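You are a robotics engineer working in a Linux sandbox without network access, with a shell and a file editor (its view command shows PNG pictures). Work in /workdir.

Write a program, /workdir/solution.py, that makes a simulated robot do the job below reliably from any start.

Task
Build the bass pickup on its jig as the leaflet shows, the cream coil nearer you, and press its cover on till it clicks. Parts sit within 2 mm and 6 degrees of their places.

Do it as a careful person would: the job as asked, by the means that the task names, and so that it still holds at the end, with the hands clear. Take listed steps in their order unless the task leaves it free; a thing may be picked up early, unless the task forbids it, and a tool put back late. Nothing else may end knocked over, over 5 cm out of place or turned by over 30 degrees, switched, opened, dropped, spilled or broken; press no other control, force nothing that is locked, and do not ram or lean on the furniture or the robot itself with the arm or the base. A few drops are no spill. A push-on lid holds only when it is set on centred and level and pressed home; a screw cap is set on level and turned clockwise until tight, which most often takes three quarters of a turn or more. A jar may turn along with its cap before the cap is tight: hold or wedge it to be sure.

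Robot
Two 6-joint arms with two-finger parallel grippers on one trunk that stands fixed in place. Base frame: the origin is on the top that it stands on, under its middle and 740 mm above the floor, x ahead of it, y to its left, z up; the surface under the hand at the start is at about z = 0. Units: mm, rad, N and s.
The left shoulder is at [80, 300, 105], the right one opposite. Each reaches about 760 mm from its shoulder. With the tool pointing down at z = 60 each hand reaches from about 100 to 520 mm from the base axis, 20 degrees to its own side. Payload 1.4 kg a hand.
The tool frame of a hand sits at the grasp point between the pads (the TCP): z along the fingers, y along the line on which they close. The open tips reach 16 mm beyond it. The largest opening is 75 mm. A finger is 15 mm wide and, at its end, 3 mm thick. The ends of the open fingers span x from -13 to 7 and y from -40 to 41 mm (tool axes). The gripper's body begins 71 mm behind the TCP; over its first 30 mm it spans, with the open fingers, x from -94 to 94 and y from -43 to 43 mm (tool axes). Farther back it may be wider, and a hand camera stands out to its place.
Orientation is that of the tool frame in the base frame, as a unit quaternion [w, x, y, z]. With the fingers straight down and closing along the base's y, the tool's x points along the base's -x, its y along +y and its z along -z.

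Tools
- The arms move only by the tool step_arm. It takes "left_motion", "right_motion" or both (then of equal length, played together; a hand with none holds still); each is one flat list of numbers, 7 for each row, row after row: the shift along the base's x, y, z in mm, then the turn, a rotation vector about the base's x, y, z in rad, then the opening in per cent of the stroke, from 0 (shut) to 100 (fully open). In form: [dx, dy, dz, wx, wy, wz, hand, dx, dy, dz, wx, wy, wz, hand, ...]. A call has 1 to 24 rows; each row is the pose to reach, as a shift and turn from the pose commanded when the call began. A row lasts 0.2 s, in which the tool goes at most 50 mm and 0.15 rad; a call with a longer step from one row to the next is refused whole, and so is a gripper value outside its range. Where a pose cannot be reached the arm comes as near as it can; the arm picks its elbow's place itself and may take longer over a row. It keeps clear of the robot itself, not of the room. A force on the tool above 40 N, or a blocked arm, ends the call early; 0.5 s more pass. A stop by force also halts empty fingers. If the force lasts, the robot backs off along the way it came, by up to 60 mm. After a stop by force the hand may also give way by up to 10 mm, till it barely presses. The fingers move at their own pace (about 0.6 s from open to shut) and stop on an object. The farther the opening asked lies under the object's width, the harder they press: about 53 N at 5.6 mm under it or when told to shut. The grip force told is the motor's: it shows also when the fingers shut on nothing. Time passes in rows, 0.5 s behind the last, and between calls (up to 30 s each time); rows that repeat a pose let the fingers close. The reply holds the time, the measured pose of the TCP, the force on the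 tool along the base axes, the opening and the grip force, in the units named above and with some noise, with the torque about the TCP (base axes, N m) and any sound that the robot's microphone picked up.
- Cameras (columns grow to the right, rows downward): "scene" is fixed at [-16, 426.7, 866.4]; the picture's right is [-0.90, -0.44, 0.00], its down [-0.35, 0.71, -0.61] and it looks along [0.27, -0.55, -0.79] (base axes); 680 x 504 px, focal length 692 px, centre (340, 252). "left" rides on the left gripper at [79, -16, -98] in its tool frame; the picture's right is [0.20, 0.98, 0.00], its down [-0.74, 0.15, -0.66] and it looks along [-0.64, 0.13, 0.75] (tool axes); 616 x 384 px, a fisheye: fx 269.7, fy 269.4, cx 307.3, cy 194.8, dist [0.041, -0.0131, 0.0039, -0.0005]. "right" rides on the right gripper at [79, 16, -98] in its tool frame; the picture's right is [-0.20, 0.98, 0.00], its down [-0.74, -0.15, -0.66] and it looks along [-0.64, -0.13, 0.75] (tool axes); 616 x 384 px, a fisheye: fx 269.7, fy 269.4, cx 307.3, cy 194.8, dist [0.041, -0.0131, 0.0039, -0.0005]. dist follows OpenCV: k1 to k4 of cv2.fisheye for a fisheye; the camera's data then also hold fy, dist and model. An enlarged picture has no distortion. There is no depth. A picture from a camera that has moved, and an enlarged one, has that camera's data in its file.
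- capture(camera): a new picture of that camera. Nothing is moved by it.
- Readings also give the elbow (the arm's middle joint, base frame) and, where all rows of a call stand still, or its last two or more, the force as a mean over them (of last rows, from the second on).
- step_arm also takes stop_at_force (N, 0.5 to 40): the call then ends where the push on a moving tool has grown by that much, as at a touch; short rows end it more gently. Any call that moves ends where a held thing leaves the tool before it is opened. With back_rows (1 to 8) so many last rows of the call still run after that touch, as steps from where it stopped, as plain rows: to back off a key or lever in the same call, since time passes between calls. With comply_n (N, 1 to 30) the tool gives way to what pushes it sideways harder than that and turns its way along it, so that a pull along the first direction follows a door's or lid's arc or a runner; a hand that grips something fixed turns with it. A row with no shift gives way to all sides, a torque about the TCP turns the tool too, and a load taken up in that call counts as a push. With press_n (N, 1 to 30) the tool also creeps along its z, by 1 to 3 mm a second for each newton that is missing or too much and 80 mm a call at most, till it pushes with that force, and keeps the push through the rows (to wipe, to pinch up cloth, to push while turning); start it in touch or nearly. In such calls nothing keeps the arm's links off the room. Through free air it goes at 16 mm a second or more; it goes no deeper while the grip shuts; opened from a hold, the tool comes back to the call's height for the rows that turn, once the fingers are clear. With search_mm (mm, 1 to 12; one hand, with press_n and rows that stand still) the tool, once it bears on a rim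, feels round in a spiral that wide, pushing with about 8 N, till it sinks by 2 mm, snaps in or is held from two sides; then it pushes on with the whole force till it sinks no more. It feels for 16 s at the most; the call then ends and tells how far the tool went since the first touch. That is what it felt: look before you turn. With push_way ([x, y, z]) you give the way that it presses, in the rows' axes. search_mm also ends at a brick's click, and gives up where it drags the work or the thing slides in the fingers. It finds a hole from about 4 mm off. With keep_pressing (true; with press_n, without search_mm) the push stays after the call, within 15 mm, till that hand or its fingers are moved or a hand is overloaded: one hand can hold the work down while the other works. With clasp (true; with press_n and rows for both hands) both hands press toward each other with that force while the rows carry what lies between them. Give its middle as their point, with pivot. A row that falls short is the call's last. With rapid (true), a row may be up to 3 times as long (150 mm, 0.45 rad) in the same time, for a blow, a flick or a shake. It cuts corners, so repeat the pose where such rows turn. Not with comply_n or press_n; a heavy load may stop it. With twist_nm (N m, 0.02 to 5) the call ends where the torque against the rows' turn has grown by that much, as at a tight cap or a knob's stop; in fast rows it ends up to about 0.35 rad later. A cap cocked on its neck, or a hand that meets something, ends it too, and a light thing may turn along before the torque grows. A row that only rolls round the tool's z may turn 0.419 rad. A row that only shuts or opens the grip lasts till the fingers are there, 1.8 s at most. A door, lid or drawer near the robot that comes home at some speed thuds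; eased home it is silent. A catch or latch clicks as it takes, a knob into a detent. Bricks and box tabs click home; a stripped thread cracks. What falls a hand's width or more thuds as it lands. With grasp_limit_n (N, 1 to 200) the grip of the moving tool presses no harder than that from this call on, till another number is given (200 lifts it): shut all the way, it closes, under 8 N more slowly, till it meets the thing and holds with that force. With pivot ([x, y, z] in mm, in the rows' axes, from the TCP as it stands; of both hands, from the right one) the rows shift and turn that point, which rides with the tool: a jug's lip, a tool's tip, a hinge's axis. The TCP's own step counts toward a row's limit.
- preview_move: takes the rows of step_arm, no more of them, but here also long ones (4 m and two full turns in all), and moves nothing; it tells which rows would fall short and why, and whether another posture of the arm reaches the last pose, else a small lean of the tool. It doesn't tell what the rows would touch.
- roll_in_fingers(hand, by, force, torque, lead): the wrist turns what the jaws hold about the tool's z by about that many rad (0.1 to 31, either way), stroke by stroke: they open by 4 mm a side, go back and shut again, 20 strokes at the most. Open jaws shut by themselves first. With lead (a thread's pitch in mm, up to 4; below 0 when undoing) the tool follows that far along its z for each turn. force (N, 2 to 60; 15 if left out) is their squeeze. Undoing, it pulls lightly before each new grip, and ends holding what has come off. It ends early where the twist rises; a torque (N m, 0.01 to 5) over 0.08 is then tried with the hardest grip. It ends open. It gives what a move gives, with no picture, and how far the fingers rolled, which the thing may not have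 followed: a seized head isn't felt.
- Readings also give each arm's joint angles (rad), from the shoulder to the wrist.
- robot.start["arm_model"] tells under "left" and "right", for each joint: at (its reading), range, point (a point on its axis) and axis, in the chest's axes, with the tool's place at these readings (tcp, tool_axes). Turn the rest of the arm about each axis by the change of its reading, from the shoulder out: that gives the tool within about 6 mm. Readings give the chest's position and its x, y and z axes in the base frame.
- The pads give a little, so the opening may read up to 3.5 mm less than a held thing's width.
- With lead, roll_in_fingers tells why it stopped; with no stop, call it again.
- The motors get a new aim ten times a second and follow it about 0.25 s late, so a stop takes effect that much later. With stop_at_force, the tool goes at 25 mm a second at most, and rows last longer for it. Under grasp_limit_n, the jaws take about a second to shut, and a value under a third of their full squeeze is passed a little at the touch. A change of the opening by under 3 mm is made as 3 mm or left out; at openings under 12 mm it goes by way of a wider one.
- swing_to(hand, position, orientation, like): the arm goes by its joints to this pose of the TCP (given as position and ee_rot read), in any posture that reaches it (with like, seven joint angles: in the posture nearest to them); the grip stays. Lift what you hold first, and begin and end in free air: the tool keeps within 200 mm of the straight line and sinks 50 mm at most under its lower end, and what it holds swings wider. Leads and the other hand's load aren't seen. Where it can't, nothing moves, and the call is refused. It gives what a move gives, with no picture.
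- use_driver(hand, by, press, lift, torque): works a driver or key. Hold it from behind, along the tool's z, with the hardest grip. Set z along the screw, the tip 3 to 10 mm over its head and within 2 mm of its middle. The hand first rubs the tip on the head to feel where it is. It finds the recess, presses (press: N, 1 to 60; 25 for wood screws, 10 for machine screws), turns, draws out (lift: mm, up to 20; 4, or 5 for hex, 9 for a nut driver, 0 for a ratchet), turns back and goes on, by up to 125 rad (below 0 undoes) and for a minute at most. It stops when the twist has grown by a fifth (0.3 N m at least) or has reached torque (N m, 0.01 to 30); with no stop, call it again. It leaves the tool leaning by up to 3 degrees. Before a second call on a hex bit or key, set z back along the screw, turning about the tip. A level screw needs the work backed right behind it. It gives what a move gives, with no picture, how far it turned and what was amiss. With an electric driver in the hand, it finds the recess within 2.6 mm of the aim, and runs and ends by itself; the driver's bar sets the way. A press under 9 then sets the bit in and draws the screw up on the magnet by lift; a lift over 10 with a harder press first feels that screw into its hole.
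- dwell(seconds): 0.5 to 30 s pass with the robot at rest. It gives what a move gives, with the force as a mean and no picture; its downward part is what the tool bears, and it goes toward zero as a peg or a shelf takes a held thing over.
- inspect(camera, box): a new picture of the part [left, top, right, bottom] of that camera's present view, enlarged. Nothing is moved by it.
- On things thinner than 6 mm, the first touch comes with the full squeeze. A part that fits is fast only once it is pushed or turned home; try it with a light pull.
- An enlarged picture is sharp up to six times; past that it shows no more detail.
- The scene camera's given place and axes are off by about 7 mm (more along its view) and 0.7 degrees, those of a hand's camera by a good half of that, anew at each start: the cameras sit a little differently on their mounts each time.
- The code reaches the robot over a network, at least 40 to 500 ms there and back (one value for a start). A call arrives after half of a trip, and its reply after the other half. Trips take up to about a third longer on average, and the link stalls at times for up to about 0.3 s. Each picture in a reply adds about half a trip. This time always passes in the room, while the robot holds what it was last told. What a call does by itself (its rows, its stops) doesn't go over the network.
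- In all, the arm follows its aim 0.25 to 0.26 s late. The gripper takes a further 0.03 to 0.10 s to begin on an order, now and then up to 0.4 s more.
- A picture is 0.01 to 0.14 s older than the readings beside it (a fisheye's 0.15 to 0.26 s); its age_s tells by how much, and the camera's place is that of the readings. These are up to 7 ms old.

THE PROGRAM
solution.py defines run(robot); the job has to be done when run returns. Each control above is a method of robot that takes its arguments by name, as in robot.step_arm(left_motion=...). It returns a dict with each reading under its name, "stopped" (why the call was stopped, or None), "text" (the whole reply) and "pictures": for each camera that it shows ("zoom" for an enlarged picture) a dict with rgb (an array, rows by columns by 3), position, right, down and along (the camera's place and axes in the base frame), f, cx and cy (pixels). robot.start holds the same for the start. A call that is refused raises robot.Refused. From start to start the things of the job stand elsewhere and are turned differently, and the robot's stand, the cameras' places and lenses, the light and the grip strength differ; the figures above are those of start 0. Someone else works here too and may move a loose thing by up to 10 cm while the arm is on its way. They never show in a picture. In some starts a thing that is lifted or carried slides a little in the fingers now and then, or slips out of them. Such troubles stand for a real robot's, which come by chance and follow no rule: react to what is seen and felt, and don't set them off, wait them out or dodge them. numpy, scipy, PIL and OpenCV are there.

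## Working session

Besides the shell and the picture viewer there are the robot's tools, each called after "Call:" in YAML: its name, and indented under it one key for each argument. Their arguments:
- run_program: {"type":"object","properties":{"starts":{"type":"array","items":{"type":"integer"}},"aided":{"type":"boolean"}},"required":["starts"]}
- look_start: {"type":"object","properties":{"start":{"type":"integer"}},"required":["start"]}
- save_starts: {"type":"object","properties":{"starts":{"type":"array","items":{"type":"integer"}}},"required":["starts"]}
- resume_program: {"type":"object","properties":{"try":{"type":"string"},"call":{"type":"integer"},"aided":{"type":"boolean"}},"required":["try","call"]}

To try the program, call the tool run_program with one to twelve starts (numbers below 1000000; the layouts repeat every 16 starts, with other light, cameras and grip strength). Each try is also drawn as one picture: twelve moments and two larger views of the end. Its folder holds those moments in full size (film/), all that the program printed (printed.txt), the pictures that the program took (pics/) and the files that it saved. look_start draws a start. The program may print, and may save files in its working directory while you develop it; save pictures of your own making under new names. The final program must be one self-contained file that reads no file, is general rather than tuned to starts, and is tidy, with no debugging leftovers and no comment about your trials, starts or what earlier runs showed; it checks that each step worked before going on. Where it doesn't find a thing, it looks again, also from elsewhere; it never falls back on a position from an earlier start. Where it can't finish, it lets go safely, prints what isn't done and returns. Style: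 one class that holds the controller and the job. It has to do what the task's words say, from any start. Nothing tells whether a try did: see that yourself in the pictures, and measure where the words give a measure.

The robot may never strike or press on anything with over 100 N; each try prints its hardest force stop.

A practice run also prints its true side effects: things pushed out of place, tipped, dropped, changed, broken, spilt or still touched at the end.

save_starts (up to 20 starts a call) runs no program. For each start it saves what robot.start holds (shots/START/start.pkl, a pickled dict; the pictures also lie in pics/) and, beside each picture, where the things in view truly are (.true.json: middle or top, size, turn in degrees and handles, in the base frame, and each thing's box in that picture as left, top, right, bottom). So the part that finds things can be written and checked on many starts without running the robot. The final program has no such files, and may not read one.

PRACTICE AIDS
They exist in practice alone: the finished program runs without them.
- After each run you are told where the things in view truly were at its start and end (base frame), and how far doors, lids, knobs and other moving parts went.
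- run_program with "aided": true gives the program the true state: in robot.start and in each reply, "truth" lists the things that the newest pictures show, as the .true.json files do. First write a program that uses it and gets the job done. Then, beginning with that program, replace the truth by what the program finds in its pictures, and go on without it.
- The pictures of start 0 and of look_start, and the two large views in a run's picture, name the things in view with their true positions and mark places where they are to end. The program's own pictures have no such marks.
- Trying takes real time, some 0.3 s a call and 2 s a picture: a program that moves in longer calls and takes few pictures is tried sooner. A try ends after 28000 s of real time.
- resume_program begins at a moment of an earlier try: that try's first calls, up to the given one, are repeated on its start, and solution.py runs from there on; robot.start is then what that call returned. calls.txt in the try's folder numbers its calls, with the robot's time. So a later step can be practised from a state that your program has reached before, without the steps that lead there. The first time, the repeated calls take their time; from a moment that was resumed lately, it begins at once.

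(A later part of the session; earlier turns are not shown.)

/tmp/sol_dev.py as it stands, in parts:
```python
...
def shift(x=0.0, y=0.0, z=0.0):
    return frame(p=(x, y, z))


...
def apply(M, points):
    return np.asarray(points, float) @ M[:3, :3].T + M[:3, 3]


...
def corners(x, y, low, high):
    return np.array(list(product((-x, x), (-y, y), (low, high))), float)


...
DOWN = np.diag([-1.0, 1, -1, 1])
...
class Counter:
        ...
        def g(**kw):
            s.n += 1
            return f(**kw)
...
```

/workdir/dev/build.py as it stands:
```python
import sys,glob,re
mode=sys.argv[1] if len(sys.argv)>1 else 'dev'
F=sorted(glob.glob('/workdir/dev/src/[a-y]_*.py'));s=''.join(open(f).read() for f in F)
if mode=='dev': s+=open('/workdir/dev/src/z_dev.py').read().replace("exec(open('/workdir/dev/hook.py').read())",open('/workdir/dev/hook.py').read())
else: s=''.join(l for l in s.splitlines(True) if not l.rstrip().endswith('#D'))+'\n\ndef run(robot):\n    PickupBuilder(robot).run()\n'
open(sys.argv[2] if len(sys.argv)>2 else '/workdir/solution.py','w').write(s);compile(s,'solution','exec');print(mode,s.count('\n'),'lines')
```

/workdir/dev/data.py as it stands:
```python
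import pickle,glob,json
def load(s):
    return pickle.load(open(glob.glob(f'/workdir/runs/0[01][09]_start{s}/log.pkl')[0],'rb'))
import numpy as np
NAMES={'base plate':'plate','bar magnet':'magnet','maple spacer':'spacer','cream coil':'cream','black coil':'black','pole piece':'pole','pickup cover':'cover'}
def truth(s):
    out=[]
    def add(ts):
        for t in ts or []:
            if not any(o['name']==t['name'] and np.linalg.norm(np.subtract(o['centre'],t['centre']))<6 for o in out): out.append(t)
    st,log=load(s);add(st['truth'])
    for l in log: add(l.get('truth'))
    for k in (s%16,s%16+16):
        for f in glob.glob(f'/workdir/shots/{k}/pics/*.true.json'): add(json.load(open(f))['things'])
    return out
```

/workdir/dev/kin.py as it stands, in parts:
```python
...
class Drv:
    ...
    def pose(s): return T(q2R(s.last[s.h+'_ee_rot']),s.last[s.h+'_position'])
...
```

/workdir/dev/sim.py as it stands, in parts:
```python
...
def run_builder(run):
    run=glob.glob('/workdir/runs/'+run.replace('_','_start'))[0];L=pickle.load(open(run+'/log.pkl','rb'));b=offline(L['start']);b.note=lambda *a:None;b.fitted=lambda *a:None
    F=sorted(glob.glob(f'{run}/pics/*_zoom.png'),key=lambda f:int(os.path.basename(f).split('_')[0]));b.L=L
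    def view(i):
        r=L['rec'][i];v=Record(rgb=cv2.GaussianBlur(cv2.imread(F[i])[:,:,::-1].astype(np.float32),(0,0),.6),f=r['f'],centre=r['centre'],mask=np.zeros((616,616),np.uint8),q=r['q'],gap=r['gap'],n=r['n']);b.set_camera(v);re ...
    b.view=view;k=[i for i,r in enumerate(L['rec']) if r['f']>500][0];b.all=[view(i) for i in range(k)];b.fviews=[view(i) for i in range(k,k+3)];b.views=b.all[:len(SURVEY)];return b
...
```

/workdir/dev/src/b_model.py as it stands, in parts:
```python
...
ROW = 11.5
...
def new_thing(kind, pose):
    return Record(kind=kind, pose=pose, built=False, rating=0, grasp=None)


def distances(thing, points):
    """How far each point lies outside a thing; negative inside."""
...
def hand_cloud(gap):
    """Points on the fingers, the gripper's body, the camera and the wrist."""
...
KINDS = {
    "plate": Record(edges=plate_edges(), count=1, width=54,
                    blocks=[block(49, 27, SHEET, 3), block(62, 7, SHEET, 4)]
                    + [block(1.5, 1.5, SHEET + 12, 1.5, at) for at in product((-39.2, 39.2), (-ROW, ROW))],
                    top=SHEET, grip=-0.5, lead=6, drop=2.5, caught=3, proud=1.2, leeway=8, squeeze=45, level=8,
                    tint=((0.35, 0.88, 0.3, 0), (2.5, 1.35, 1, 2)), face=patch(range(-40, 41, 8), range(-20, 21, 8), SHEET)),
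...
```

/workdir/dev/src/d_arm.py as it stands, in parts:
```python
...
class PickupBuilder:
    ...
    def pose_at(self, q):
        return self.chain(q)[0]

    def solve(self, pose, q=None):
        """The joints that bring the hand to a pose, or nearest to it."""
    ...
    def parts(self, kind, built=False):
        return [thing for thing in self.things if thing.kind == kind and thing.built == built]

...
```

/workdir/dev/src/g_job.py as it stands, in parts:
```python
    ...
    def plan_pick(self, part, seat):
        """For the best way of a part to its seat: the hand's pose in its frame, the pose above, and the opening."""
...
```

```bash
cd /workdir && cat >> dev/sim.py <<'E'
def mapped(run,call=None):
    b=run_builder(run);L=b.L;b.errors,b.mount=L['errors'],L['mount']
    T=L['things'] if call is None else [r for r in L['rec'] if r['n']<=call][-1]['things']
    b.things=[new_thing(k,p) for k,p,_ in T]
    for t,(k,p,bu) in zip(b.things,T): t.built=bu
    for thing in b.things[3:]:
        x, y = KINDS[thing.kind].blocks[0][3:5]
        b.ground += list(apply(thing.pose, corners(x + 5, y + 5, 0, 0))[::2, :2])
    b.jig=b.parts('jig',True)[0];b.note=print;b.robot.r.preview_move=lambda **k:{'text':'ok'}
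    b.q=b.solve(shift(*b.jig.pose[:2,3],80)@DOWN);b.hand=b.pose_at(b.q+b.errors);return b
E
cat > /tmp/t1.py <<'E'
exec(open('/workdir/dev/sim.py').read())
b=mapped('019_100');t=time.time();g,o,w=b.plan_pick(b.parts('plate')[0],b.jig.pose@shift(z=18));print(g[:3,3],o[:3,3],time.time()-t)
b=mapped('019_111');t=time.time();p=b.parts('black coil')[0];g,o,w=b.plan_pick(p,b.parts('plate',True)[0].pose@shift(0,ROW,8.1));print(g[:3,3],o[:3,3],time.time()-t)
h=p.pose@g;print([distances(t,apply(h,hand_cloud(38))).min() for t in b.things[:3]])
E
python3 /tmp/t1.py
```

```text
plan 12.78158487956851 29.554880489825337 103.67039165892689 70 0.625
[-9.    0.    3.02] [431.99  64.57  56.  ] 1.3155882358551025
preview ok
preview ok
preview ok
preview ok
plan 10.32048162743724 9.823937404136842 -154.5459901341197 30 0.0
[9.   0.   5.97] [ -0.76 -91.67  56.  ] 2.115490198135376
[np.float64(7.977761445390222), np.float64(0.4282265279653643), np.float64(67.14571160400534)]
```

```bash
cd /workdir && python3 dev/build.py dev
```

```text
dev 1627 lines
```

Call:
run_program:
  starts: [116,127,103,105]

```text
start 116: the program ran to its end; ended at 1676 s after 689 calls; force stops 0; side effects: none; picture: runs/025_start116/film.png
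truly, at the start (base frame, mm): base plate middle [439.0, 87.0, 19.0], turned -74.0 degrees; bar magnet middle [374.0, 36.0, 18.0], turned -90.0 degrees; maple spacer middle [463.0, -82.0, 18.0], turned -90.0 degrees; maple spacer middle [429.0, -82.0, 18.0], turned -90.0 degrees; cream coil middle [310.0, 70.0, 7.0], turned -64.0 degrees; black coil middle [148.0, -152.0, 7.0], turned 155.0 degrees; pole piece middle [419.0, -321.0, 12.0], turned 144.0 degrees; pole piece middle [492.0, -205.0, 12.0], turned 48.0 degrees; pole piece middle [227.0, -165.0, 12.0], turned 113.0 degrees; pole piece middle [519.0, -84.0, 12.0], turned -98.0 degrees; pole piece middle [238.0, 115.0, 12.0], turned -165.0 degrees; pole piece middle [246.0, -194.0, 12.0], turned 92.0 degrees; pole piece middle [262.0, -239.0, 12.0], turned -148.0 degrees; pole piece middle [280.0, -285.0, 12.0], turned -92.0 degrees; pickup cover middle [208.0, -270.0, 11.0], turned -83.0 degrees; guitar polish bottle middle [399.0, -418.0, 45.0], turned -90.0 degrees
truly, at the end (base frame, mm): base plate middle [267.0, -82.0, 25.0], turned -90.0 degrees; bar magnet middle [268.0, -82.0, 23.0], turned -90.0 degrees; maple spacer middle [248.0, -82.0, 23.0], turned -90.0 degrees; maple spacer middle [287.0, -83.0, 23.0], turned -90.0 degrees; cream coil middle [256.0, -83.0, 32.0], turned -90.0 degrees; black coil middle [279.0, -83.0, 32.0], turned -90.0 degrees; pole piece middle [279.0, -92.0, 32.0], turned 78.0 degrees; pole piece middle [256.0, -111.0, 32.0], turned -43.0 degrees; pole piece middle [279.0, -54.0, 32.0], turned 34.0 degrees; pole piece middle [279.0, -111.0, 32.0], turned -25.0 degrees; pole piece middle [256.0, -92.0, 32.0], turned -34.0 degrees; pole piece middle [279.0, -73.0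, 32.0], turned 11.0 degrees; pole piece middle [256.0, -54.0, 32.0], turned -148.0 degrees; pole piece middle [256.0, -73.0, 32.0], turned -94.0 degrees; pickup cover middle [267.0, -82.0, 31.0], turned 90.0 degrees; pickup parts board middle [417.0, -82.0, 8.0], turned -90.0 degrees
Trying again: the fingers did not close on the plate.
Trying again: the fingers did not get down beside the plate.
Trying again: the fingers did not close on the plate.
Trying again: the plate is not where it was seen.
Trying again: the plate is not where it was seen.
Trying again: the fingers did not get down beside the pole.
The pickup is built and its cover has clicked home.

start 127: the program ran to its end; ended at 1688 s after 3909 calls; force stops 0; side effects: none; picture: runs/025_start127/film.png
truly, at the start (base frame, mm): base plate middle [185.0, 16.0, 7.0], turned -179.0 degrees; bar magnet middle [274.0, -14.0, 18.0], turned -90.0 degrees; maple spacer middle [363.0, -132.0, 18.0], turned -90.0 degrees; maple spacer middle [329.0, -132.0, 18.0], turned -90.0 degrees; cream coil middle [416.0, -259.0, 7.0], turned -88.0 degrees; black coil middle [8.0, -88.0, 7.0], turned 27.0 degrees; pole piece middle [351.0, -354.0, 12.0], turned -162.0 degrees; pole piece middle [-19.0, -149.0, 12.0], turned 74.0 degrees; pole piece middle [338.0, -78.0, 20.0], turned -174.0 degrees; pole piece middle [110.0, -238.0, 12.0], turned -140.0 degrees; pole piece middle [424.0, -78.0, 12.0], turned 7.0 degrees; pole piece middle [16.0, -149.0, 12.0], turned -46.0 degrees; pole piece middle [257.0, -248.0, 20.0], turned 102.0 degrees; pole piece middle [309.0, -167.0, 20.0], turned 174.0 degrees; pickup cover middle [202.0, -297.0, 11.0], turned -94.0 degrees; leaflet middle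 [541.0, 423.0, 133.0], turned -90.0 degrees
truly, at the end (base frame, mm): base plate middle [167.0, -132.0, 25.0], turned -90.0 degrees; bar magnet middle [167.0, -133.0, 23.0], turned 90.0 degrees; maple spacer middle [186.0, -133.0, 23.0], turned -90.0 degrees; maple spacer middle [148.0, -133.0, 23.0], turned -90.0 degrees; cream coil middle [155.0, -132.0, 32.0], turned -90.0 degrees; black coil middle [178.0, -133.0, 32.0], turned 90.0 degrees; pole piece middle [351.0, -354.0, 12.0], turned -162.0 degrees; pole piece middle [-19.0, -149.0, 12.0], turned 74.0 degrees; pole piece middle [338.0, -78.0, 20.0], turned -174.0 degrees; pole piece middle [110.0, -238.0, 12.0], turned -140.0 degrees; pole piece middle [178.0, -123.0, 32.0], turned -56.0 degrees; pole piece middle [178.0, -104.0, 32.0], turned -56.0 degrees; pole piece middle [257.0, -248.0, 20.0], turned 102.0 degrees; pole piece middle [309.0, -167.0, 20.0], turned 174.0 degrees; pickup cover middle [202.0, -297.0, 11.0], turned -94.0 degrees; pickup parts board middle [317.0, -132.0, 8.0], turned -90.0 degrees
Trying again: the magnet slipped out of the fingers.
Trying again: the magnet slipped out of the fingers.
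Trying again: the fingers did not get down beside the black coil.
Trying again: the fingers did not get down beside the black coil.
Trying again: the cream coil was not felt where it was seen.
Trying again: the fingers did not get down beside the pole.
Trying again: the fingers did not get down beside the pole.
Trying again: the fingers did not get down beside the pole.
Trying again: the fingers did not get down beside the pole.
Trying again: the fingers did not get down beside the pole.
Trying again: the fingers did not get down beside the pole.
Trying again: the fingers did not get down beside the pole.
Trying again: no grasp of the pole is within reach.
Trying again: no grasp of the pole is within reach.
Trying again: no grasp of the pole is within reach.
Trying again: no grasp of the pole is within reach.
Trying again: no grasp of the pole is within reach.
Trying again: no grasp of the pole is within reach.
Trying again: no grasp of the pole is within reach.
Trying again: no grasp of the pole is within reach.
Stopped: the pole could not be put in its place. Not fitted: pole, pole, pole, pole, pole, pole, cover.

start 103: the program ran to its end; ended at 1461 s after 686 calls; force stops 0; side effects: care graphite tipped; care slide tipped; care oil tipped; care slide was pushed out of place; care graphite was pushed out of place; care oil was pushed out of place; picture: runs/025_start103/film.png
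truly, at the start (base frame, mm): base plate middle [440.0, -13.0, 22.0], turned -89.0 degrees; bar magnet middle [375.0, -15.0, 18.0], turned -89.0 degrees; maple spacer middle [466.0, -131.0, 18.0], turned -89.0 degrees; maple spacer middle [432.0, -132.0, 18.0], turned -89.0 degrees; cream coil middle [82.0, -88.0, 7.0], turned 18.0 degrees; black coil middle [160.0, 59.0, 7.0], turned -107.0 degrees; pole piece middle [322.0, -262.0, 12.0], turned -161.0 degrees; pole piece middle [161.0, -62.0, 12.0], turned 142.0 degrees; pole piece middle [369.0, -249.0, 20.0], turned 36.0 degrees; pole piece middle [446.0, -337.0, 5.0], turned 0.0 degrees; pole piece middle [451.0, -363.0, 12.0], turned 25.0 degrees; pole piece middle [369.0, -130.0, 20.0], turned 179.0 degrees; pole piece middle [385.0, -159.0, 20.0], turned -34.0 degrees; pickup cover middle [212.0, -297.0, 11.0], turned -118.0 degrees; guitar polish bottle middle [399.0, -468.0, 45.0], turned -90.0 degrees; pickup parts board middle [420.0, -132.0, 8.0], turned -89.0 degrees
truly, at the end (base frame, mm): base plate middle [267.0, -132.0, 25.0], turned -90.0 degrees; bar magnet middle [267.0, -132.0, 23.0], turned -90.0 degrees; maple spacer middle [287.0, -132.0, 23.0], turned 90.0 degrees; maple spacer middle [248.0, -132.0, 23.0], turned -90.0 degrees; cream coil middle [255.0, -132.0, 32.0], turned 90.0 degrees; black coil middle [279.0, -132.0, 32.0], turned -90.0 degrees; pole piece middle [279.0, -142.0, 32.0], turned -75.0 degrees; pole piece middle [279.0, -123.0, 32.0], turned 55.0 degrees; pole piece middle [256.0, -122.0, 32.0], turned 34.0 degrees; pole piece middle [279.0, -104.0, 32.0], turned 101.0 degrees; pole piece middle [256.0, -161.0, 32.0], turned 12.0 degrees; pole piece middle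 [256.0, -103.0, 32.0], turned -169.0 degrees; pole piece middle [279.0, -161.0, 32.0], turned 57.0 degrees; pole piece middle [256.0, -141.0, 32.0], turned -34.0 degrees; pickup cover middle [267.0, -132.0, 31.0], turned -90.0 degrees; pickup parts board middle [420.0, -132.0, 8.0], turned -89.0 degrees
Trying again: the pole is not where it was seen.
Trying again: the pole is not where it was seen.
Trying again: the pole is not where it was seen.
Trying again: the pole is not where it was seen.
Trying again: the pole is not where it was seen.
The pickup is built and its cover has clicked home.

start 105: the program ran to its end; ended at 1277 s after 617 calls; force stops 0; side effects: none; picture: runs/025_start105/film.png
truly, at the start (base frame, mm): base plate middle [177.0, 62.0, 20.0], turned 163.0 degrees; bar magnet middle [374.0, 36.0, 18.0], turned -90.0 degrees; maple spacer middle [463.0, -82.0, 18.0], turned -90.0 degrees; maple spacer middle [429.0, -82.0, 18.0], turned -90.0 degrees; cream coil middle [277.0, 77.0, 7.0], turned -121.0 degrees; black coil middle [161.0, 38.0, 7.0], turned -106.0 degrees; pole piece middle [493.0, -265.0, 5.0], turned -90.0 degrees; pole piece middle [206.0, -229.0, 12.0], turned -7.0 degrees; pole piece middle [335.0, -22.0, 12.0], turned -157.0 degrees; pole piece middle [248.0, -232.0, 12.0], turned -33.0 degrees; pole piece middle [215.0, -68.0, 12.0], turned 169.0 degrees; pole piece middle [364.0, -308.0, 12.0], turned 135.0 degrees; pole piece middle [301.0, -187.0, 12.0], turned 62.0 degrees; pole piece middle [506.0, 68.0, 12.0], turned -108.0 degrees; pickup cover middle [125.0, -120.0, 11.0], turned -140.0 degrees; guitar polish bottle middle [399.0, -418.0, 45.0], turned -90.0 degrees
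truly, at the end (base frame, mm): base plate middle [267.0, -82.0, 25.0], turned -90.0 degrees; bar magnet middle [267.0, -82.0, 23.0], turned -90.0 degrees; maple spacer middle [287.0, -82.0, 23.0], turned -90.0 degrees; maple spacer middle [247.0, -82.0, 23.0], turned -90.0 degrees; cream coil middle [255.0, -82.0, 32.0], turned -90.0 degrees; black coil middle [279.0, -82.0, 32.0], turned -90.0 degrees; pole piece middle [255.0, -53.0, 32.0], turned -12.0 degrees; pole piece middle [279.0, -53.0, 32.0], turned -146.0 degrees; pole piece middle [342.0, -37.0, 5.0], turned -45.0 degrees; pole piece middle [279.0, -110.0, 32.0], turned 79.0 degrees; pole piece middle [255.0, -72.0, 32.0], turned 169.0 degrees; pole piece middle [279.0, -72.0, 32.0], turned 115.0 degrees; pole piece middle [279.0, -91.0, 32.0], turned 146.0 degrees; pole piece middle [251.0, -100.0, 51.0], turned -67.0 degrees; pickup cover middle [125.0, -120.0, 11.0], turned -140.0 degrees; pickup parts board middle [415.0, -80.0, 8.0], turned -90.0 degrees
Trying again: the plate slipped out of the fingers.
Trying again: the pole slipped out of the fingers.
Trying again: the pole is not where it was seen.
Trying again: the pole is not where it was seen.
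Trying again: the pole is not where it was seen.
Trying again: the pole does not show in the fingers.
Trying again: the pole does not show in the fingers.
Trying again: the pole is not where it was seen.
Trying again: the pole is not home.
Trying again: the pole is not where it was seen.
Trying again: the pole does not show in the fingers.
Trying again: the pole is not where it was seen.
Stopped: the pole could not be put in its place. Not fitted: pole, pole, cover.
```

```bash
cd /workdir; sed -n '/== plate/,/== magnet/p' runs/025_start116/notes.txt | grep -v "  touch" | cut -c1-170 | head -90; grep -B14 "beside the pole" runs/025_start116/notes.txt | cut -c1-150
```

```text
42 == plate [438.36  81.15  12.63] 10.17 75.50
42 plan 15.41 29.28 103.53 70 0.62
44   fit plate 0.84 162 [ 4.34 -1.58  3.12 -0.26  0.03 -0.07]
44 track 0.84
46   fit plate 0.94 150 [-0.11 -0.62  0.54  0.41 -0.43  0.36]
46 track 0.94
48 down [-2.18 -1.3  -3.1 ] [ 2.6  2.2 -0.2]
49 down [0.13 1.16 0.58] [-1.5 -1.4 -0.6]
50 grip 0.00 38.80
51 SETBACK the fingers did not close on the plate
77 mat 6657.09 268 [411.9 -88.2]
77   fit mat 0.91 78 [-1.25 -3.85  0.01  0.01 -0.02  1.39]
77   fit plate 0.00 0 [0. 0. 0. 0. 0. 0.]
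77 found plate [438.53  81.46  12.16   0.52] [443.66  87.89   4.84   0.2 ]
77   fit cover 1.00 227 [-2.77  3.1   1.58 -0.35 -0.09  0.24]
77   fit cover 0.72 232 [-2.31  1.91 -0.86 -0.24 -0.19 -0.07]
77   fit cover 0.23 222 [-0.22 -0.21 -0.68  0.07  0.02 -0.33]
77 found cover [ 204.59 -274.08   -0.51    0.71] [ 207.14 -292.1    -0.49    0.27]
77 found black coil [ 145.27 -153.94    1.17    0.69] [ 128.29 -145.21    0.68    0.15]
77   fit cream coil 0.54 233 [ 1.72  1.4  -1.4  -0.4  -0.25 -0.42]
77 found cream coil [308.25  67.32   2.39   0.65] [300.47  83.82   1.39   0.15]
77 found magnet [373.47  33.03  14.68   0.67] [361.51  24.86  14.86   0.22]
77   fit spacer 0.22 84 [-0.97 -0.41  0.53  0.    0.11  0.47]
77 found spacer [427.2  -86.44  15.44   0.78] [461.22 -86.86  15.44   0.76] [ 426.66 -102.46   16.44    0.44]
77 poles 223,-169,12:0.72 242,-198,12:0.58 257,-244,12:0.56 236,113,12:0.55 274,-290,12:0.54 515,-89,12:0.52 412,-327,12:0.47 487,-211,12:0.43 468,91,12:0.25 226,164,12:0
77 == plate [438.53  81.46  12.16] 9.90 171.60
77 plan 19.45 29.55 103.68 70 0.62
79   fit plate 0.96 177 [ 1.18 -0.4   1.62  0.21 -0.18 -0.06]
79 track 0.96
81   fit plate 0.95 173 [ 0.17 -0.02  0.99  0.05  0.07 -0.04]
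81 track 0.95
83 down [-1.04 -1.11 -1.85] [ 3.3  2.  -0.3]
84 down [0.68 0.63 0.5 ] [-2.6 -1.1 -0.8]
85 down [-0.62 -0.17 -0.52] [3.8 2.6 0.9]
86 down [2.89 2.52 2.87] [-4.2 -2.3 -0.9]
86 SETBACK the fingers did not get down beside the plate
86 == plate [438.59  83.29  14.49] 9.88 214.10
88 plan 21.73 29.66 103.39 70 0.62
91   fit plate 0.99 178 [ 0.03  0.22 -0.6   0.01  0.04  0.22]
91 track 0.99
93   fit plate 0.96 174 [ 1.42  0.44 -0.12  0.1  -0.04 -0.12]
93 track 0.96
95 down [0.47 0.79 0.63] [4.  3.1 0.8]
96 down [-0.92 -0.43 -0.27] [3.6 2.3 0.9]
97 grip 45.80 49.80
98 SETBACK the fingers did not close on the plate
124 mat 6686.57 268 [411.9 -88.2]
124   fit mat 0.60 78 [-1.89 -1.16 -0.01  0.   -0.    0.35]
124   fit plate 0.88 26 [-0.18 -0.07  0.01  0.01  3.29  1.01]
124   fit plate 0.68 105 [ 0.42  0.06  0.42 -0.71  0.36 -0.12]
124   fit plate 0.68 80 [ 1.69  1.56 -3.61 -1.44  2.33  0.65]
124 found plate [438.89  84.93  13.2    0.15] [447.56  91.52   2.11   0.12]
124   fit cover 0.37 230 [-2.51  0.06  0.99  0.1   0.05  0.66]
124   fit cover 0.25 232 [-0.21  1.02  1.59 -0.13  0.01  0.15]
124   fit cover 0.24 221 [-0.66 -0.65 -0.26  0.09 -0.07  0.61]
124 found cover [ 205.03 -273.7    -0.03    0.6 ] [ 207.28 -292.2     0.13    0.23]
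124 found black coil [ 145.3  -154.09    1.26    0.68] [ 128.4  -145.43    1.41    0.15]
124 found cream coil [308.13  66.85   2.94   0.65] [299.9   84.24   2.24   0.15]
124 found magnet [373.27  32.23  14.87   0.66] [362.28  19.11  14.45   0.25]
124   fit spacer 0.40 45 [-0.59 -0.88  1.31  0.01  0.03  0.18]
124   fit spacer 0.94 70 [-0.5   0.03  0.07 -0.1   0.04  0.18]
124 found spacer [427.21 -86.87  15.33   0.78] [461.55 -87.67  15.01   0.77] [ 462.16 -100.92   14.32    0.45]
124 poles 223,-169,12:0.68 236,113,12:0.57 274,-290,12:0.55 242,-198,12:0.54 257,-244,12:0.52 515,-90,12:0.51 412,-327,12:0.47 487,-212,12:0.42 468,91,12:0.27 226,164,12:
147 mat 6622.33 270 [413.9 -86.2]
147   fit mat 0.36 55 [-0.25  0.61  0.01 -0.   -0.   -0.3 ]
147   fit plate 0.72 58 [-0.37  0.   -0.43  0.17 -0.31  0.06]
147   fit plate 0.00 0 [0. 0. 0. 0. 0. 0.]
147   fit plate 0.00 0 [0. 0. 0. 0. 0. 0.]
147   fit plate 0.68 159 [ 0.01  0.03 -0.01 -0.09  0.02 -0.03]
147 found plate [  77.41 -430.27   20.55    0.14] [443.3   83.92   9.36   0.13]
147   fit cover 0.34 218 [-1.68  0.27  0.46 -0.1  -0.03 -0.  ]
147   fit cover 0.29 231 [-0.62 -0.   -1.24  0.09 -0.25 -0.09]
147   fit cover 0.79 190 [-0.05  0.04  0.02  0.11  0.1  -0.01]
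147   fit cover 0.49 222 [ 0.49 -0.78 -6.06  0.54  0.3   0.28]
147 found cover [ 204.6  -273.85    0.3     0.61] [ 207.65 -292.4    -0.96    0.18]
147   fit black coil 0.39 178 [ 0.   -0.18 -1.88  0.02  0.17  0.06]
147 found black coil [ 145.16 -154.54    0.78    0.66] [ 162.37 -162.91    0.91    0.13]
147 found cream coil [308.01  66.41   2.08   0.71] [316.36  49.31   2.58   0.21]
147   fit magnet 0.40 88 [ 0.28 -0.68  0.92  0.03 -0.05 -0.13]
147   fit magnet 0.58 72 [ 0.04 -2.56  0.74  0.08  0.12  0.12]
147 found magnet [372.61  33.22  15.94   0.62] [532.89   2.95  48.51   0.35]
147   fit spacer 0.51 76 [-0.52 -0.68  0.54 -0.05 -0.05  0.08]
147   fit spacer 0.43 80 [ 0.01 -0.63 -0.28  0.    0.    0.24]
147   fit spacer 0.44 80 [-0.09 -0.39  0.41 -0.06  0.01  0.4 ]
147 found spacer [426.27 -87.74  13.87   0.73] [457.72 -84.38  22.29   0.52] [412.54 -95.    26.1    0.44]
147 poles 223,-169,12:0.80 241,-199,12:0.59 413,-327,12:0.59 515,-91,12:0.52 256,-244,12:0.51 273,-289,12:0.45 235,114,12:0.44 487,-212,12:0.42 109,-370,12:0.24 527,-92,4
147 == plate [  77.41 -430.27   20.55] 5.89 348.20
148 preview every row is in reach
149 preview every row is in reach
150 preview every row is in reach
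535   fit pole 0.51 45 [ 0.15 -0.05 -0.71  0.03  0.08  0.  ]
535   fit pole 0.34 45 [ 0.06 -0.04 -1.63  0.02  0.02  0.  ]
535   fit pole 0.54 44 [ 0.09 -0.02 -0.11  0.01  0.03  0.  ]
535 SEAT [ 0.2  -0.04  0.63  0.03  0.11  0.  ] 0.20 0.65 [0.85 0.49 0.31 0.49]
535 == pole [515.9 -91.2   0. ] 0.00 1300.30
535 plan 2.11 0.00 135.00 25.50 3.25
537   fit pole 0.78 72 [-0.24 -1.3   0.    0.01 -0.    0.  ]
537 track 0.78
539   fit pole 0.98 72 [ 0.62 -0.96  0.02  0.01  0.    0.  ]
539 track 0.98
541 down [ 0.2  -0.   -3.02] [ 2.7  1.1 -0.1]
542 down [-0.19  0.83 -1.02] [-0.7 -0.2 -0.9]
543 down [ 0.83 -1.34 -0.11] [3.1 2.8 0.2]
544 down [-0.88  1.81  3.22] [-3.1 -2.5 -0.7]
544 SETBACK the fingers did not get down beside the pole
```

```bash
cd /workdir && grep -v "  fit\|  touch\|held\|aim\|grasp \[" runs/025_start127/notes.txt | awk '/preview/{n++; if(n>3) next} !/preview/{if(n>3) print "   (",n,"previews)"; n=0} {print}' | cut -c1-190 | sed -n '/== black coil/,$p' | head -130
```

```text
271 == black coil [  6.74 -87.69   3.57] 0.36 521.90
273 preview every row is in reach
274 preview right hand would fall short: row 13, 14, 15, 16, 17, 18, 19, 20, 21 (row 13: the arm would meet the robot's body; short by 27.0 mm and 0.122 rad; no clear posture reaches
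275 preview right hand would fall short: row 12, 13, 14, 15, 16, 17, 18, 19, 20, 21 (row 12: the arm would meet the robot's body; short by 28.0 mm and 0.122 rad; another posture of t
   ( 159 previews)
431 plan 135.66 28.28 25.66 30 0.00
432 preview every row is in reach
434 track 0.99
436 track 1.00
437 !! None right hand out of reach, approached as far as the arm can: row 1 (row 1: the arm would meet the robot's body; short by 5.0 mm and 0.0 rad)
438 !! None right hand out of reach, approached as far as the arm can: row 1 (row 1: the arm would meet the robot's body; short by 3.0 mm and 0.0 rad)
438 down [-8.07  0.45 13.02] [-0.3 -0.1  1.5]
439 !! None right hand out of reach, approached as far as the arm can: row 1 (row 1: the arm would meet the robot's body; short by 4.0 mm and 0.0 rad)
439 down [-8.14  0.4  12.97] [ 0.1 -0.3  0.8]
440 !! None right hand out of reach, approached as far as the arm can: row 1 (row 1: the arm would meet the robot's body; short by 4.0 mm and 0.0 rad)
440 down [-8.18  0.49 12.95] [0.4 0.  0.6]
441 !! None right hand out of reach, approached as far as the arm can: row 1 (row 1: the arm would meet the robot's body; short by 3.0 mm and 0.0 rad)
441 down [-8.18  0.49 12.95] [-0.4 -0.2  1. ]
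441 SETBACK the fingers did not get down beside the black coil
441 == black coil [  5.5  -88.96   5.87] 0.93 572.20
443 preview right hand would fall short: row 21 (row 21: the arm would meet the robot's body; short by 7.0 mm and 0.0 rad; no clear posture reaches the last pose from here; it does w
444 preview right hand would fall short: row 12, 13, 14, 15, 16, 17, 18, 19, 20, 21 (row 12: the arm would meet the robot's body; short by 4.0 mm and 0.122 rad; no clear posture reac
445 preview right hand would fall short: row 17, 18, 19, 20, 21 (row 17: the arm would meet the robot's body; short by 5.0 mm and 0.0 rad; no clear posture reaches the last pose from
   ( 201 previews)
643 plan 185.24 0.93 25.75 30 0.00
644 preview every row is in reach
646 track 0.99
648 track 0.96
650 !! None right hand out of reach, approached as far as the arm can: row 2 (row 2: the arm would meet the robot's body; short by 5.0 mm and 0.0 rad)
650 down [0.02 1.11 5.63] [ 0.  -0.5  0.6]
651 !! None right hand out of reach, approached as far as the arm can: row 2 (row 2: the arm would meet the robot's body; short by 5.0 mm and 0.0 rad)
651 down [0.02 1.11 5.63] [-0.6 -0.2 -0.8]
652 !! None right hand out of reach, approached as far as the arm can: row 2 (row 2: the arm would meet the robot's body; short by 6.0 mm and 0.0 rad)
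652 down [-0.03  1.2   5.53] [-0.1  0.3  0.2]
653 !! None right hand out of reach, approached as far as the arm can: row 2 (row 2: the arm would meet the robot's body; short by 6.0 mm and 0.0 rad)
653 down [-0.03  1.2   5.53] [0.2 0.3 1.1]
653 SETBACK the fingers did not get down beside the black coil
653 == black coil [  6.32 -86.76   5.49] 1.24 634.00
655 preview right hand would fall short: row 13, 14 (row 13: the arm would meet the robot's body; short by 5.0 mm and 0.0 rad; no clear posture reaches the last pose from here; it do
656 preview right hand would fall short: row 10, 11, 12, 13, 14, 15, 16, 17, 18, 19, 20, 21 (row 10: the arm would meet the robot's body; short by 4.0 mm and 0.192 rad; no clear post
657 preview right hand would fall short: row 13, 14 (row 13: the arm would meet the robot's body; short by 8.0 mm and 0.0 rad; no clear posture reaches the last pose from here; it do
   ( 251 previews)
905 plan 195.70 1.24 25.53 30 0.00
906 preview every row is in reach
908 track 0.97
910 track 0.96
912 down [-0.06  0.49  2.29] [ 0.1 -0.4  0.3]
913 down [-0.06  0.49  2.29] [0.7 0.2 0.5]
914 down [-0.06  0.5   2.19] [ 0.5 -0.7  0.4]
915 down [-0.1   0.59  2.19] [-0.2  0.4  0.5]
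916 grip 20.60 34.90
919 preview every row is in reach
927 at [-0.38 -0.06  0.57 -0.08  0.08 -0.3 ] [ 0.  -0.9  0. ]
927 HEIGHT 0.57 [ 0.  -0.9  0. ]
930 SEAT [ 0.24 -0.06  0.82 -0.46  0.1  -0.02] 0.24 0.99 [0.96 0.96 0.61 0.64]
930 == cream coil [ 411.79 -266.72   -1.5 ] 0.63 726.10
930 plan 1.70 0.63 -88.85 38 3.15
933 track 1.00
935 track 0.98
938 felt -1.16 [ 1.1 -1.7  4.1]
940 SETBACK the cream coil was not felt where it was seen
964 mat 7992.97 268 [ 312.2 -136.1]
964 found cover [ 196.78 -300.91   -0.45    0.68] [ 199.68 -281.86   -1.55    0.27]
964 found cream coil [ 411.61 -267.09   -2.16    0.77] [ 410.76 -246.75   -0.8     0.24]
964 poles 14,-149,12:0.61 422,-84,12:0.59 106,-240,12:0.57 -21,-148,12:0.56 252,-253,20:0.50 305,-173,20:0.49 344,-361,12:0.47 336,-83,20:0.36 441,198,12:0.34 572,-362,12:0.18 112,-402,4:0.1
964 == cream coil [ 411.61 -267.09   -2.16] 0.39 781.20
964 plan 1.70 0.39 91.06 38 3.15
966 track 0.98
968 track 1.00
971 felt -1.48 [-2.  -0.9  2.6]
975 down [ 0.34 -0.07  2.08] [0.8 0.1 0.2]
976 down [-0.46 -0.55 -0.92] [-0.2 -1.1 -0.3]
977 down [ 0.7   0.47 -1.02] [-1.1 -0.5 -0.4]
978 down [ 0.21  1.17 -0.34] [ 0.  -0.1 -0.6]
979 grip 20.40 33.20
989 at [-0.41 -0.35  3.58 -0.16 -0.17  0.05] [0.3 1.7 4. ]
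989 HEIGHT 3.58 [0.3 1.7 4. ]
992 SEAT [ 0.42 -0.3   1.06 -0.04  0.14 -0.07] 0.43 1.17 [0.99 0.99 0.98 0.59]
992 == pole [  14.2 -149.1    0. ] 0.00 837.80
992 plan 1.73 0.00 0.00 25.50 3.25
994 track 0.88
996 track 0.92
998 down [ 0.09  0.02 -0.71] [-0.7  0.4  0.6]
999 down [-0.2   0.36 -0.55] [-0.5 -0.8 -0.7]
1000 grip 8.20 29.30
1008 !! None the right tool went since the first touch: [-0.2, -0.8, 0.0]
1008 at [-2.   -0.26  2.37  1.23  0.54 -0.27] [1.5 0.8 5.7]
1008 HEIGHT 2.39 [1.5 0.8 5.7]
1011 SEAT [ 0.08 -0.04  0.08  0.04  0.05  0.  ] 0.08 0.09 [0.91 0.61 0.43 0.39]
1011 == pole [422.2 -84.1   0. ] 0.00 886.80
1011 plan 2.10 0.00 0.00 25.50 3.25
1013 track 0.87
1015 track 0.84
1016 !! stopped in row 3 (right hand): the force on the tool changed by as much as was asked; the commanded pose now lies on the row's line, as far along as the tool got stopped in row 3 (ri
1017 !! stopped in row 4 (right hand): the force on the tool changed by as much as was asked; the commanded pose now lies on the row's line, as far along as the tool got stopped in row 4 (ri
1017 down [-5.32  3.58 14.09] [-0.2 -0.5 -0.2]
1018 !! stopped in row 3 (right hand): the force on the tool changed by as much as was asked; the commanded pose now lies on the row's line, as far along as the tool got stopped in row 3 (ri
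1018 down [-5.74  3.07 13.28] [-2.7 -1.5 -0.9]
1019 !! stopped in row 4 (right hand): the force on the tool changed by as much as was asked; the commanded pose now lies on the row's line, as far along as the tool got stopped in row 4 (ri
1019 down [-7.09  3.78 12.77] [-3.  -0.9 -1. ]
1020 !! stopped in row 4 (right hand): the force on the tool changed by as much as was asked; the commanded pose now lies on the row's line, as far along as the tool got stopped in row 4 (ri
1020 down [-7.75  5.08 10.32] [1.6 1.5 0. ]
1020 SETBACK the fingers did not get down beside the pole
1020 == pole [421.62 -83.93  -0.03] 0.01 901.30
1021 plan 2.10 0.01 -15.00 25.50 3.25
1023 track 0.91
1025 track 0.91
1026 !! stopped in row 2 (right hand): the force on the tool changed by as much as was asked; the commanded pose now lies on the row's line, as far along as the tool got stopped in row 2 (ri
1027 !! stopped in row 3 (right hand): the force on the tool changed by as much as was asked; the commanded pose now lies on the row's line, as far along as the tool got stopped in row 3 (ri
1027 down [-9.23  2.81 18.89] [ 1.2 -0.3  0.6]
1028 !! stopped in row 5 (right hand): the force on the tool changed by as much as was asked; the commanded pose now lies on the row's line, as far along as the tool got stopped in row 5 (ri
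1028 down [-10.19   3.79  16.77] [-2.3 -1.2 -0.2]
1029 !! stopped in row 4 (right hand): the force on the tool changed by as much as was asked; the commanded pose now lies on the row's line, as far along as the tool got stopped in row 4 (ri
1029 down [-12.13   3.81  15.09] [2.8 1.9 0.8]
1030 !! stopped in row 4 (right hand): the force on the tool changed by as much as was asked; the commanded pose now lies on the row's line, as far along as the tool got stopped in row 4 (ri
1030 down [-12.04   4.88  14.73] [-2.5 -0.8 -1.1]
1030 SETBACK the fingers did not get down beside the pole
1030 == pole [421.55 -84.19  -0.01] 0.02 915.60
1031 plan 2.10 0.02 30.00 25.50 3.25
1033 track 0.90
1035 track 0.92
1036 !! stopped in row 3 (right hand): the force on the tool changed by as much as was asked; the commanded pose now lies on the row's line, as far along as the tool got stopped in row 3 (ri
1037 !! stopped in row 4 (right hand): the force on the tool changed by as much as was asked; the commanded pose now lies on the row's line, as far along as the tool got stopped in row 4 (ri
1037 down [-9.28 -1.67 17.97] [-2.2  0.2 -0.2]
1038 !! stopped in row 4 (right hand): the force on the tool changed by as much as was asked; the commanded pose now lies on the row's line, as far along as the tool got stopped in row 4 (ri
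1038 down [-8.84 -2.   16.5 ] [-2.  -1.  -0.7]
1039 !! stopped in row 4 (right hand): the force on the tool changed by as much as was asked; the commanded pose now lies on the row's line, as far along as the tool got stopped in row 4 (ri
1039 down [-9.28 -1.8  16.11] [-0.1  0.2  0. ]
1040 !! stopped in row 3 (right hand): the force on the tool changed by as much as was asked; the commanded pose now lies on the row's line, as far along as the tool got stopped in row 3 (ri
1040 down [-10.61  -1.63  14.28] [3.  2.4 2. ]
```

```bash
cd /workdir && grep -v "  fit\|  touch\|aim\|grasp \[" runs/025_start103/notes.txt | cut -c1-210 | awk '/== pole/{n++} n>=7' | head -90; grep " poles " runs/025_start103/notes.txt | head -1
```

```text
430 == pole [ 359.1 -252.     8. ] 0.00 923.10
430 plan 2.21 0.00 0.00 25.50 3.25
432 track 0.87
434 track 0.96
436 down [0.92 0.01 1.32] [-1.1 -0.7 -0.3]
437 down [-0.43  0.12 -0.37] [-0.1  0.5  0.3]
438 grip 8.10 44.20
439 held 0.96 [ 0.48 -0.01 -0.01  0.13  0.04  0.  ] [0.91 0.96 0.  ]
442 held 1.00 [-0.11 -0.03  0.02  0.13  0.09 -0.  ] [1. 0. 0.]
444 held 0.96 [-0.09 -0.01  0.02  0.12  0.13  0.  ] [0.96 0.   0.  ]
446 held 1.00 [-0.07  0.01  0.02  0.09  0.12 -0.  ] [1. 0. 0.]
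448 !! stopped in row 2 (right hand): it sank and bears again, or is held from two sides; the commanded pose is now the measured one the right tool went since the first touch: [2.9, 1.0, -14.8] / stopped in row
448 at [ 0.54 -0.21  3.16  0.06  1.99 -0.05] [0.  0.8 1.7]
448 HEIGHT 3.15 [0.  0.8 1.7]
451 SEAT [-0.05  0.01 -0.31 -0.   -0.02 -0.  ] 0.05 0.31 [0.6  0.48 0.38 0.41]
451 == pole [ 375.1 -161.     8. ] 0.00 969.80
451 plan 2.21 0.00 0.00 25.50 3.25
453 track 0.59
455 track 0.93
457 down [ 0.4  -0.55  0.33] [ 0.  -0.2  1. ]
458 grip 8.10 40.70
459 held 0.95 [-0.4   0.04 -0.07  0.06 -0.1   0.  ] [0.95 0.   0.  ]
462 held 0.93 [-0.14  0.04 -0.    0.12  0.08 -0.  ] [0.93 0.   0.  ]
464 held 1.00 [-0.11  0.01  0.01  0.13  0.13 -0.  ] [1. 0. 0.]
466 !! None the right tool went since the first touch: [0.1, -0.4, 0.0]
466 at [-0.58 -0.08  2.21  0.55  0.21 -0.76] [1.5 0.8 6. ]
466 HEIGHT 2.21 [1.5 0.8 6. ]
469 SEAT [ 0.15 -0.05  0.51  0.05  0.08  0.  ] 0.15 0.52 [0.92 0.46 0.43 0.4 ]
492 mat 7937.04 270 [ 410.1 -132. ]
492 found cover [ 201.59 -298.8     0.45    0.7 ] [ 192.77 -315.91    0.57    0.24]
492 poles 436,-342,4:0.56 219,118,12:0.20 120,-400,4:0.19 67,-449,4:0.19 16,-260,12:0.17 85,-438,12:0.16 579,-384,12:0.16 93,-451,12:0.15 80,-482,4:0.15 509,-171,12:0.14 88,-426,4:0.14 -26,-216,4:0.14
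492 == pole [ 436.1  -354.      4.75] 90.00 1053.70
492 plan 23.30 35.00 -90.00 25.50 8.67
494 track 0.78
497 track 0.23
497 SETBACK the pole is not where it was seen
521 mat 7959.74 270 [ 410.1 -132. ]
521 found cover [ 201.85 -298.92    0.51    0.68] [ 193.04 -315.64    0.45    0.24]
521 poles 436,-342,4:0.58 122,-413,12:0.23 219,117,12:0.19 89,-439,12:0.19 121,-401,4:0.18 -30,-237,4:0.17 72,-449,4:0.17 99,-451,12:0.16 16,-260,12:0.16 509,-177,12:0.14 579,-384,12:0.14 -26,-217,4:0.14
521 == pole [ 436.1  -354.      4.75] 90.00 1111.80
521 plan 27.30 35.00 -90.00 25.50 8.67
523 track 0.62
526 track 0.28
526 SETBACK the pole is not where it was seen
550 mat 7957.90 270 [ 410.1 -132. ]
550 found cover [ 201.79 -298.52    0.42    0.69] [ 192.86 -315.4     0.55    0.24]
550 poles 435,-341,4:0.57 122,-413,12:0.25 73,-446,4:0.19 219,117,12:0.18 119,-401,4:0.18 99,-448,12:0.17 579,-383,12:0.17 16,-259,12:0.16 514,47,12:0.16 85,-477,4:0.15 555,52,12:0.15 509,-176,12:0.14
550 == pole [ 435.1  -353.      4.75] 90.00 1169.90
550 plan 31.30 35.00 -90.00 25.50 8.67
552 track 0.75
555 track 0.31
555 SETBACK the pole is not where it was seen
579 mat 7933.69 270 [ 410.1 -132. ]
579 found cover [ 201.68 -298.94    0.7     0.68] [ 192.9  -315.9     0.69    0.25]
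579 poles 436,-341,4:0.57 120,-400,4:0.21 69,-449,4:0.19 219,117,12:0.19 579,-382,12:0.18 94,-452,12:0.17 503,-312,12:0.16 16,-259,12:0.16 86,-438,12:0.16 73,-478,12:0.15 555,53,12:0.14 88,-427,4:0.14
579 == pole [ 436.1  -353.      4.75] 90.00 1227.60
579 plan 35.30 35.00 -90.00 25.50 8.67
581 track 0.71
584 track 0.34
584 SETBACK the pole is not where it was seen
608 mat 7969.43 270 [ 410.1 -132. ]
608 found cover [ 201.84 -299.05    0.44    0.69] [ 193.16 -315.63    0.32    0.22]
608 poles 436,-342,4:0.57 122,-413,12:0.23 220,117,12:0.19 71,-448,4:0.18 120,-401,4:0.18 579,-383,12:0.17 98,-451,12:0.16 503,-311,12:0.16 17,-259,12:0.16 504,-278,12:0.15 88,-437,12:0.15 -27,-214,12:0.14
608 == pole [ 436.1  -354.      4.75] 90.00 1284.50
608 plan 35.91 35.00 90.00 25.50 8.67
610 track 0.79
613 track 0.92
615 down [ 1.06 -0.47 -0.59] [ 2.8 -1.2 -1.2]
617 bench -0.49
618 grip 8.10 41.40
619 held 1.00 [ 0.21  0.01 -0.06  0.06  0.89 -0.  ] [0.44 0.54 1.  ]
623 held 1.00 [ 0.04  0.01  0.   -0.08 -0.01  0.  ] [1. 0. 0.]
625 held 1.00 [-0.    0.    0.01 -0.07 -0.02  0.  ] [1. 0. 0.]
627 !! None the right tool went since the first touch: [-2.6, 0.7, -0.6]
627 at [ 1.29 -3.19  8.94 -0.51  3.63 -0.5 ] [ 3.  -1.6  2.3]
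627 HEIGHT 8.97 [ 3.  -1.6  2.3]
630 SEAT [-0.12 -0.01  0.59  0.01 -0.08 -0.  ] 0.12 0.60 [0.59 0.46 0.26 0.2 ]
639 jig 0.06
646 press 8 [2.47 1.6  0.84] [0.5 2.3 8.5]
647 FELT -0.46
648 == cover [ 201.84 -299.05    0.44] 0.30 1388.80
648 plan 0.15 0.30 61.93 68 0.00
650 track 0.97
652 track 0.97
654 down [ 0.48 -0.48  0.18] [0.3 0.4 0.9]
655 grip 51.50 21.20
656 held 0.96 [ 0.64  0.01 -0.    0.2   0.05  0.03] [0.96 0.   0.  ]
659 held 0.93 [ 0.01 -0.01 -0.02 -0.02  0.02 -0.  ] [0.93 0.   0.  ]
661 held 0.95 [-0.02  0.    0.02 -0.03  0.01  0.01] [0.95 0.   0.  ]
663 held 0.97 [ 0.   -0.01 -0.01 -0.    0.01  0.  ] [0.97 0.   0.  ]
42 poles 179,-100,12:0.74 151,-62,12:0.61 435,-342,4:0.61 311,-264,12:0.59 360,-132,20:0.55 440,-367,12:0.54 359,-252,20:0.48 375,-161,20:0.47 87,-402,4:0.28 219,117,12:0.26 558,-376,12:0.18 62,-444,4:0.18
```

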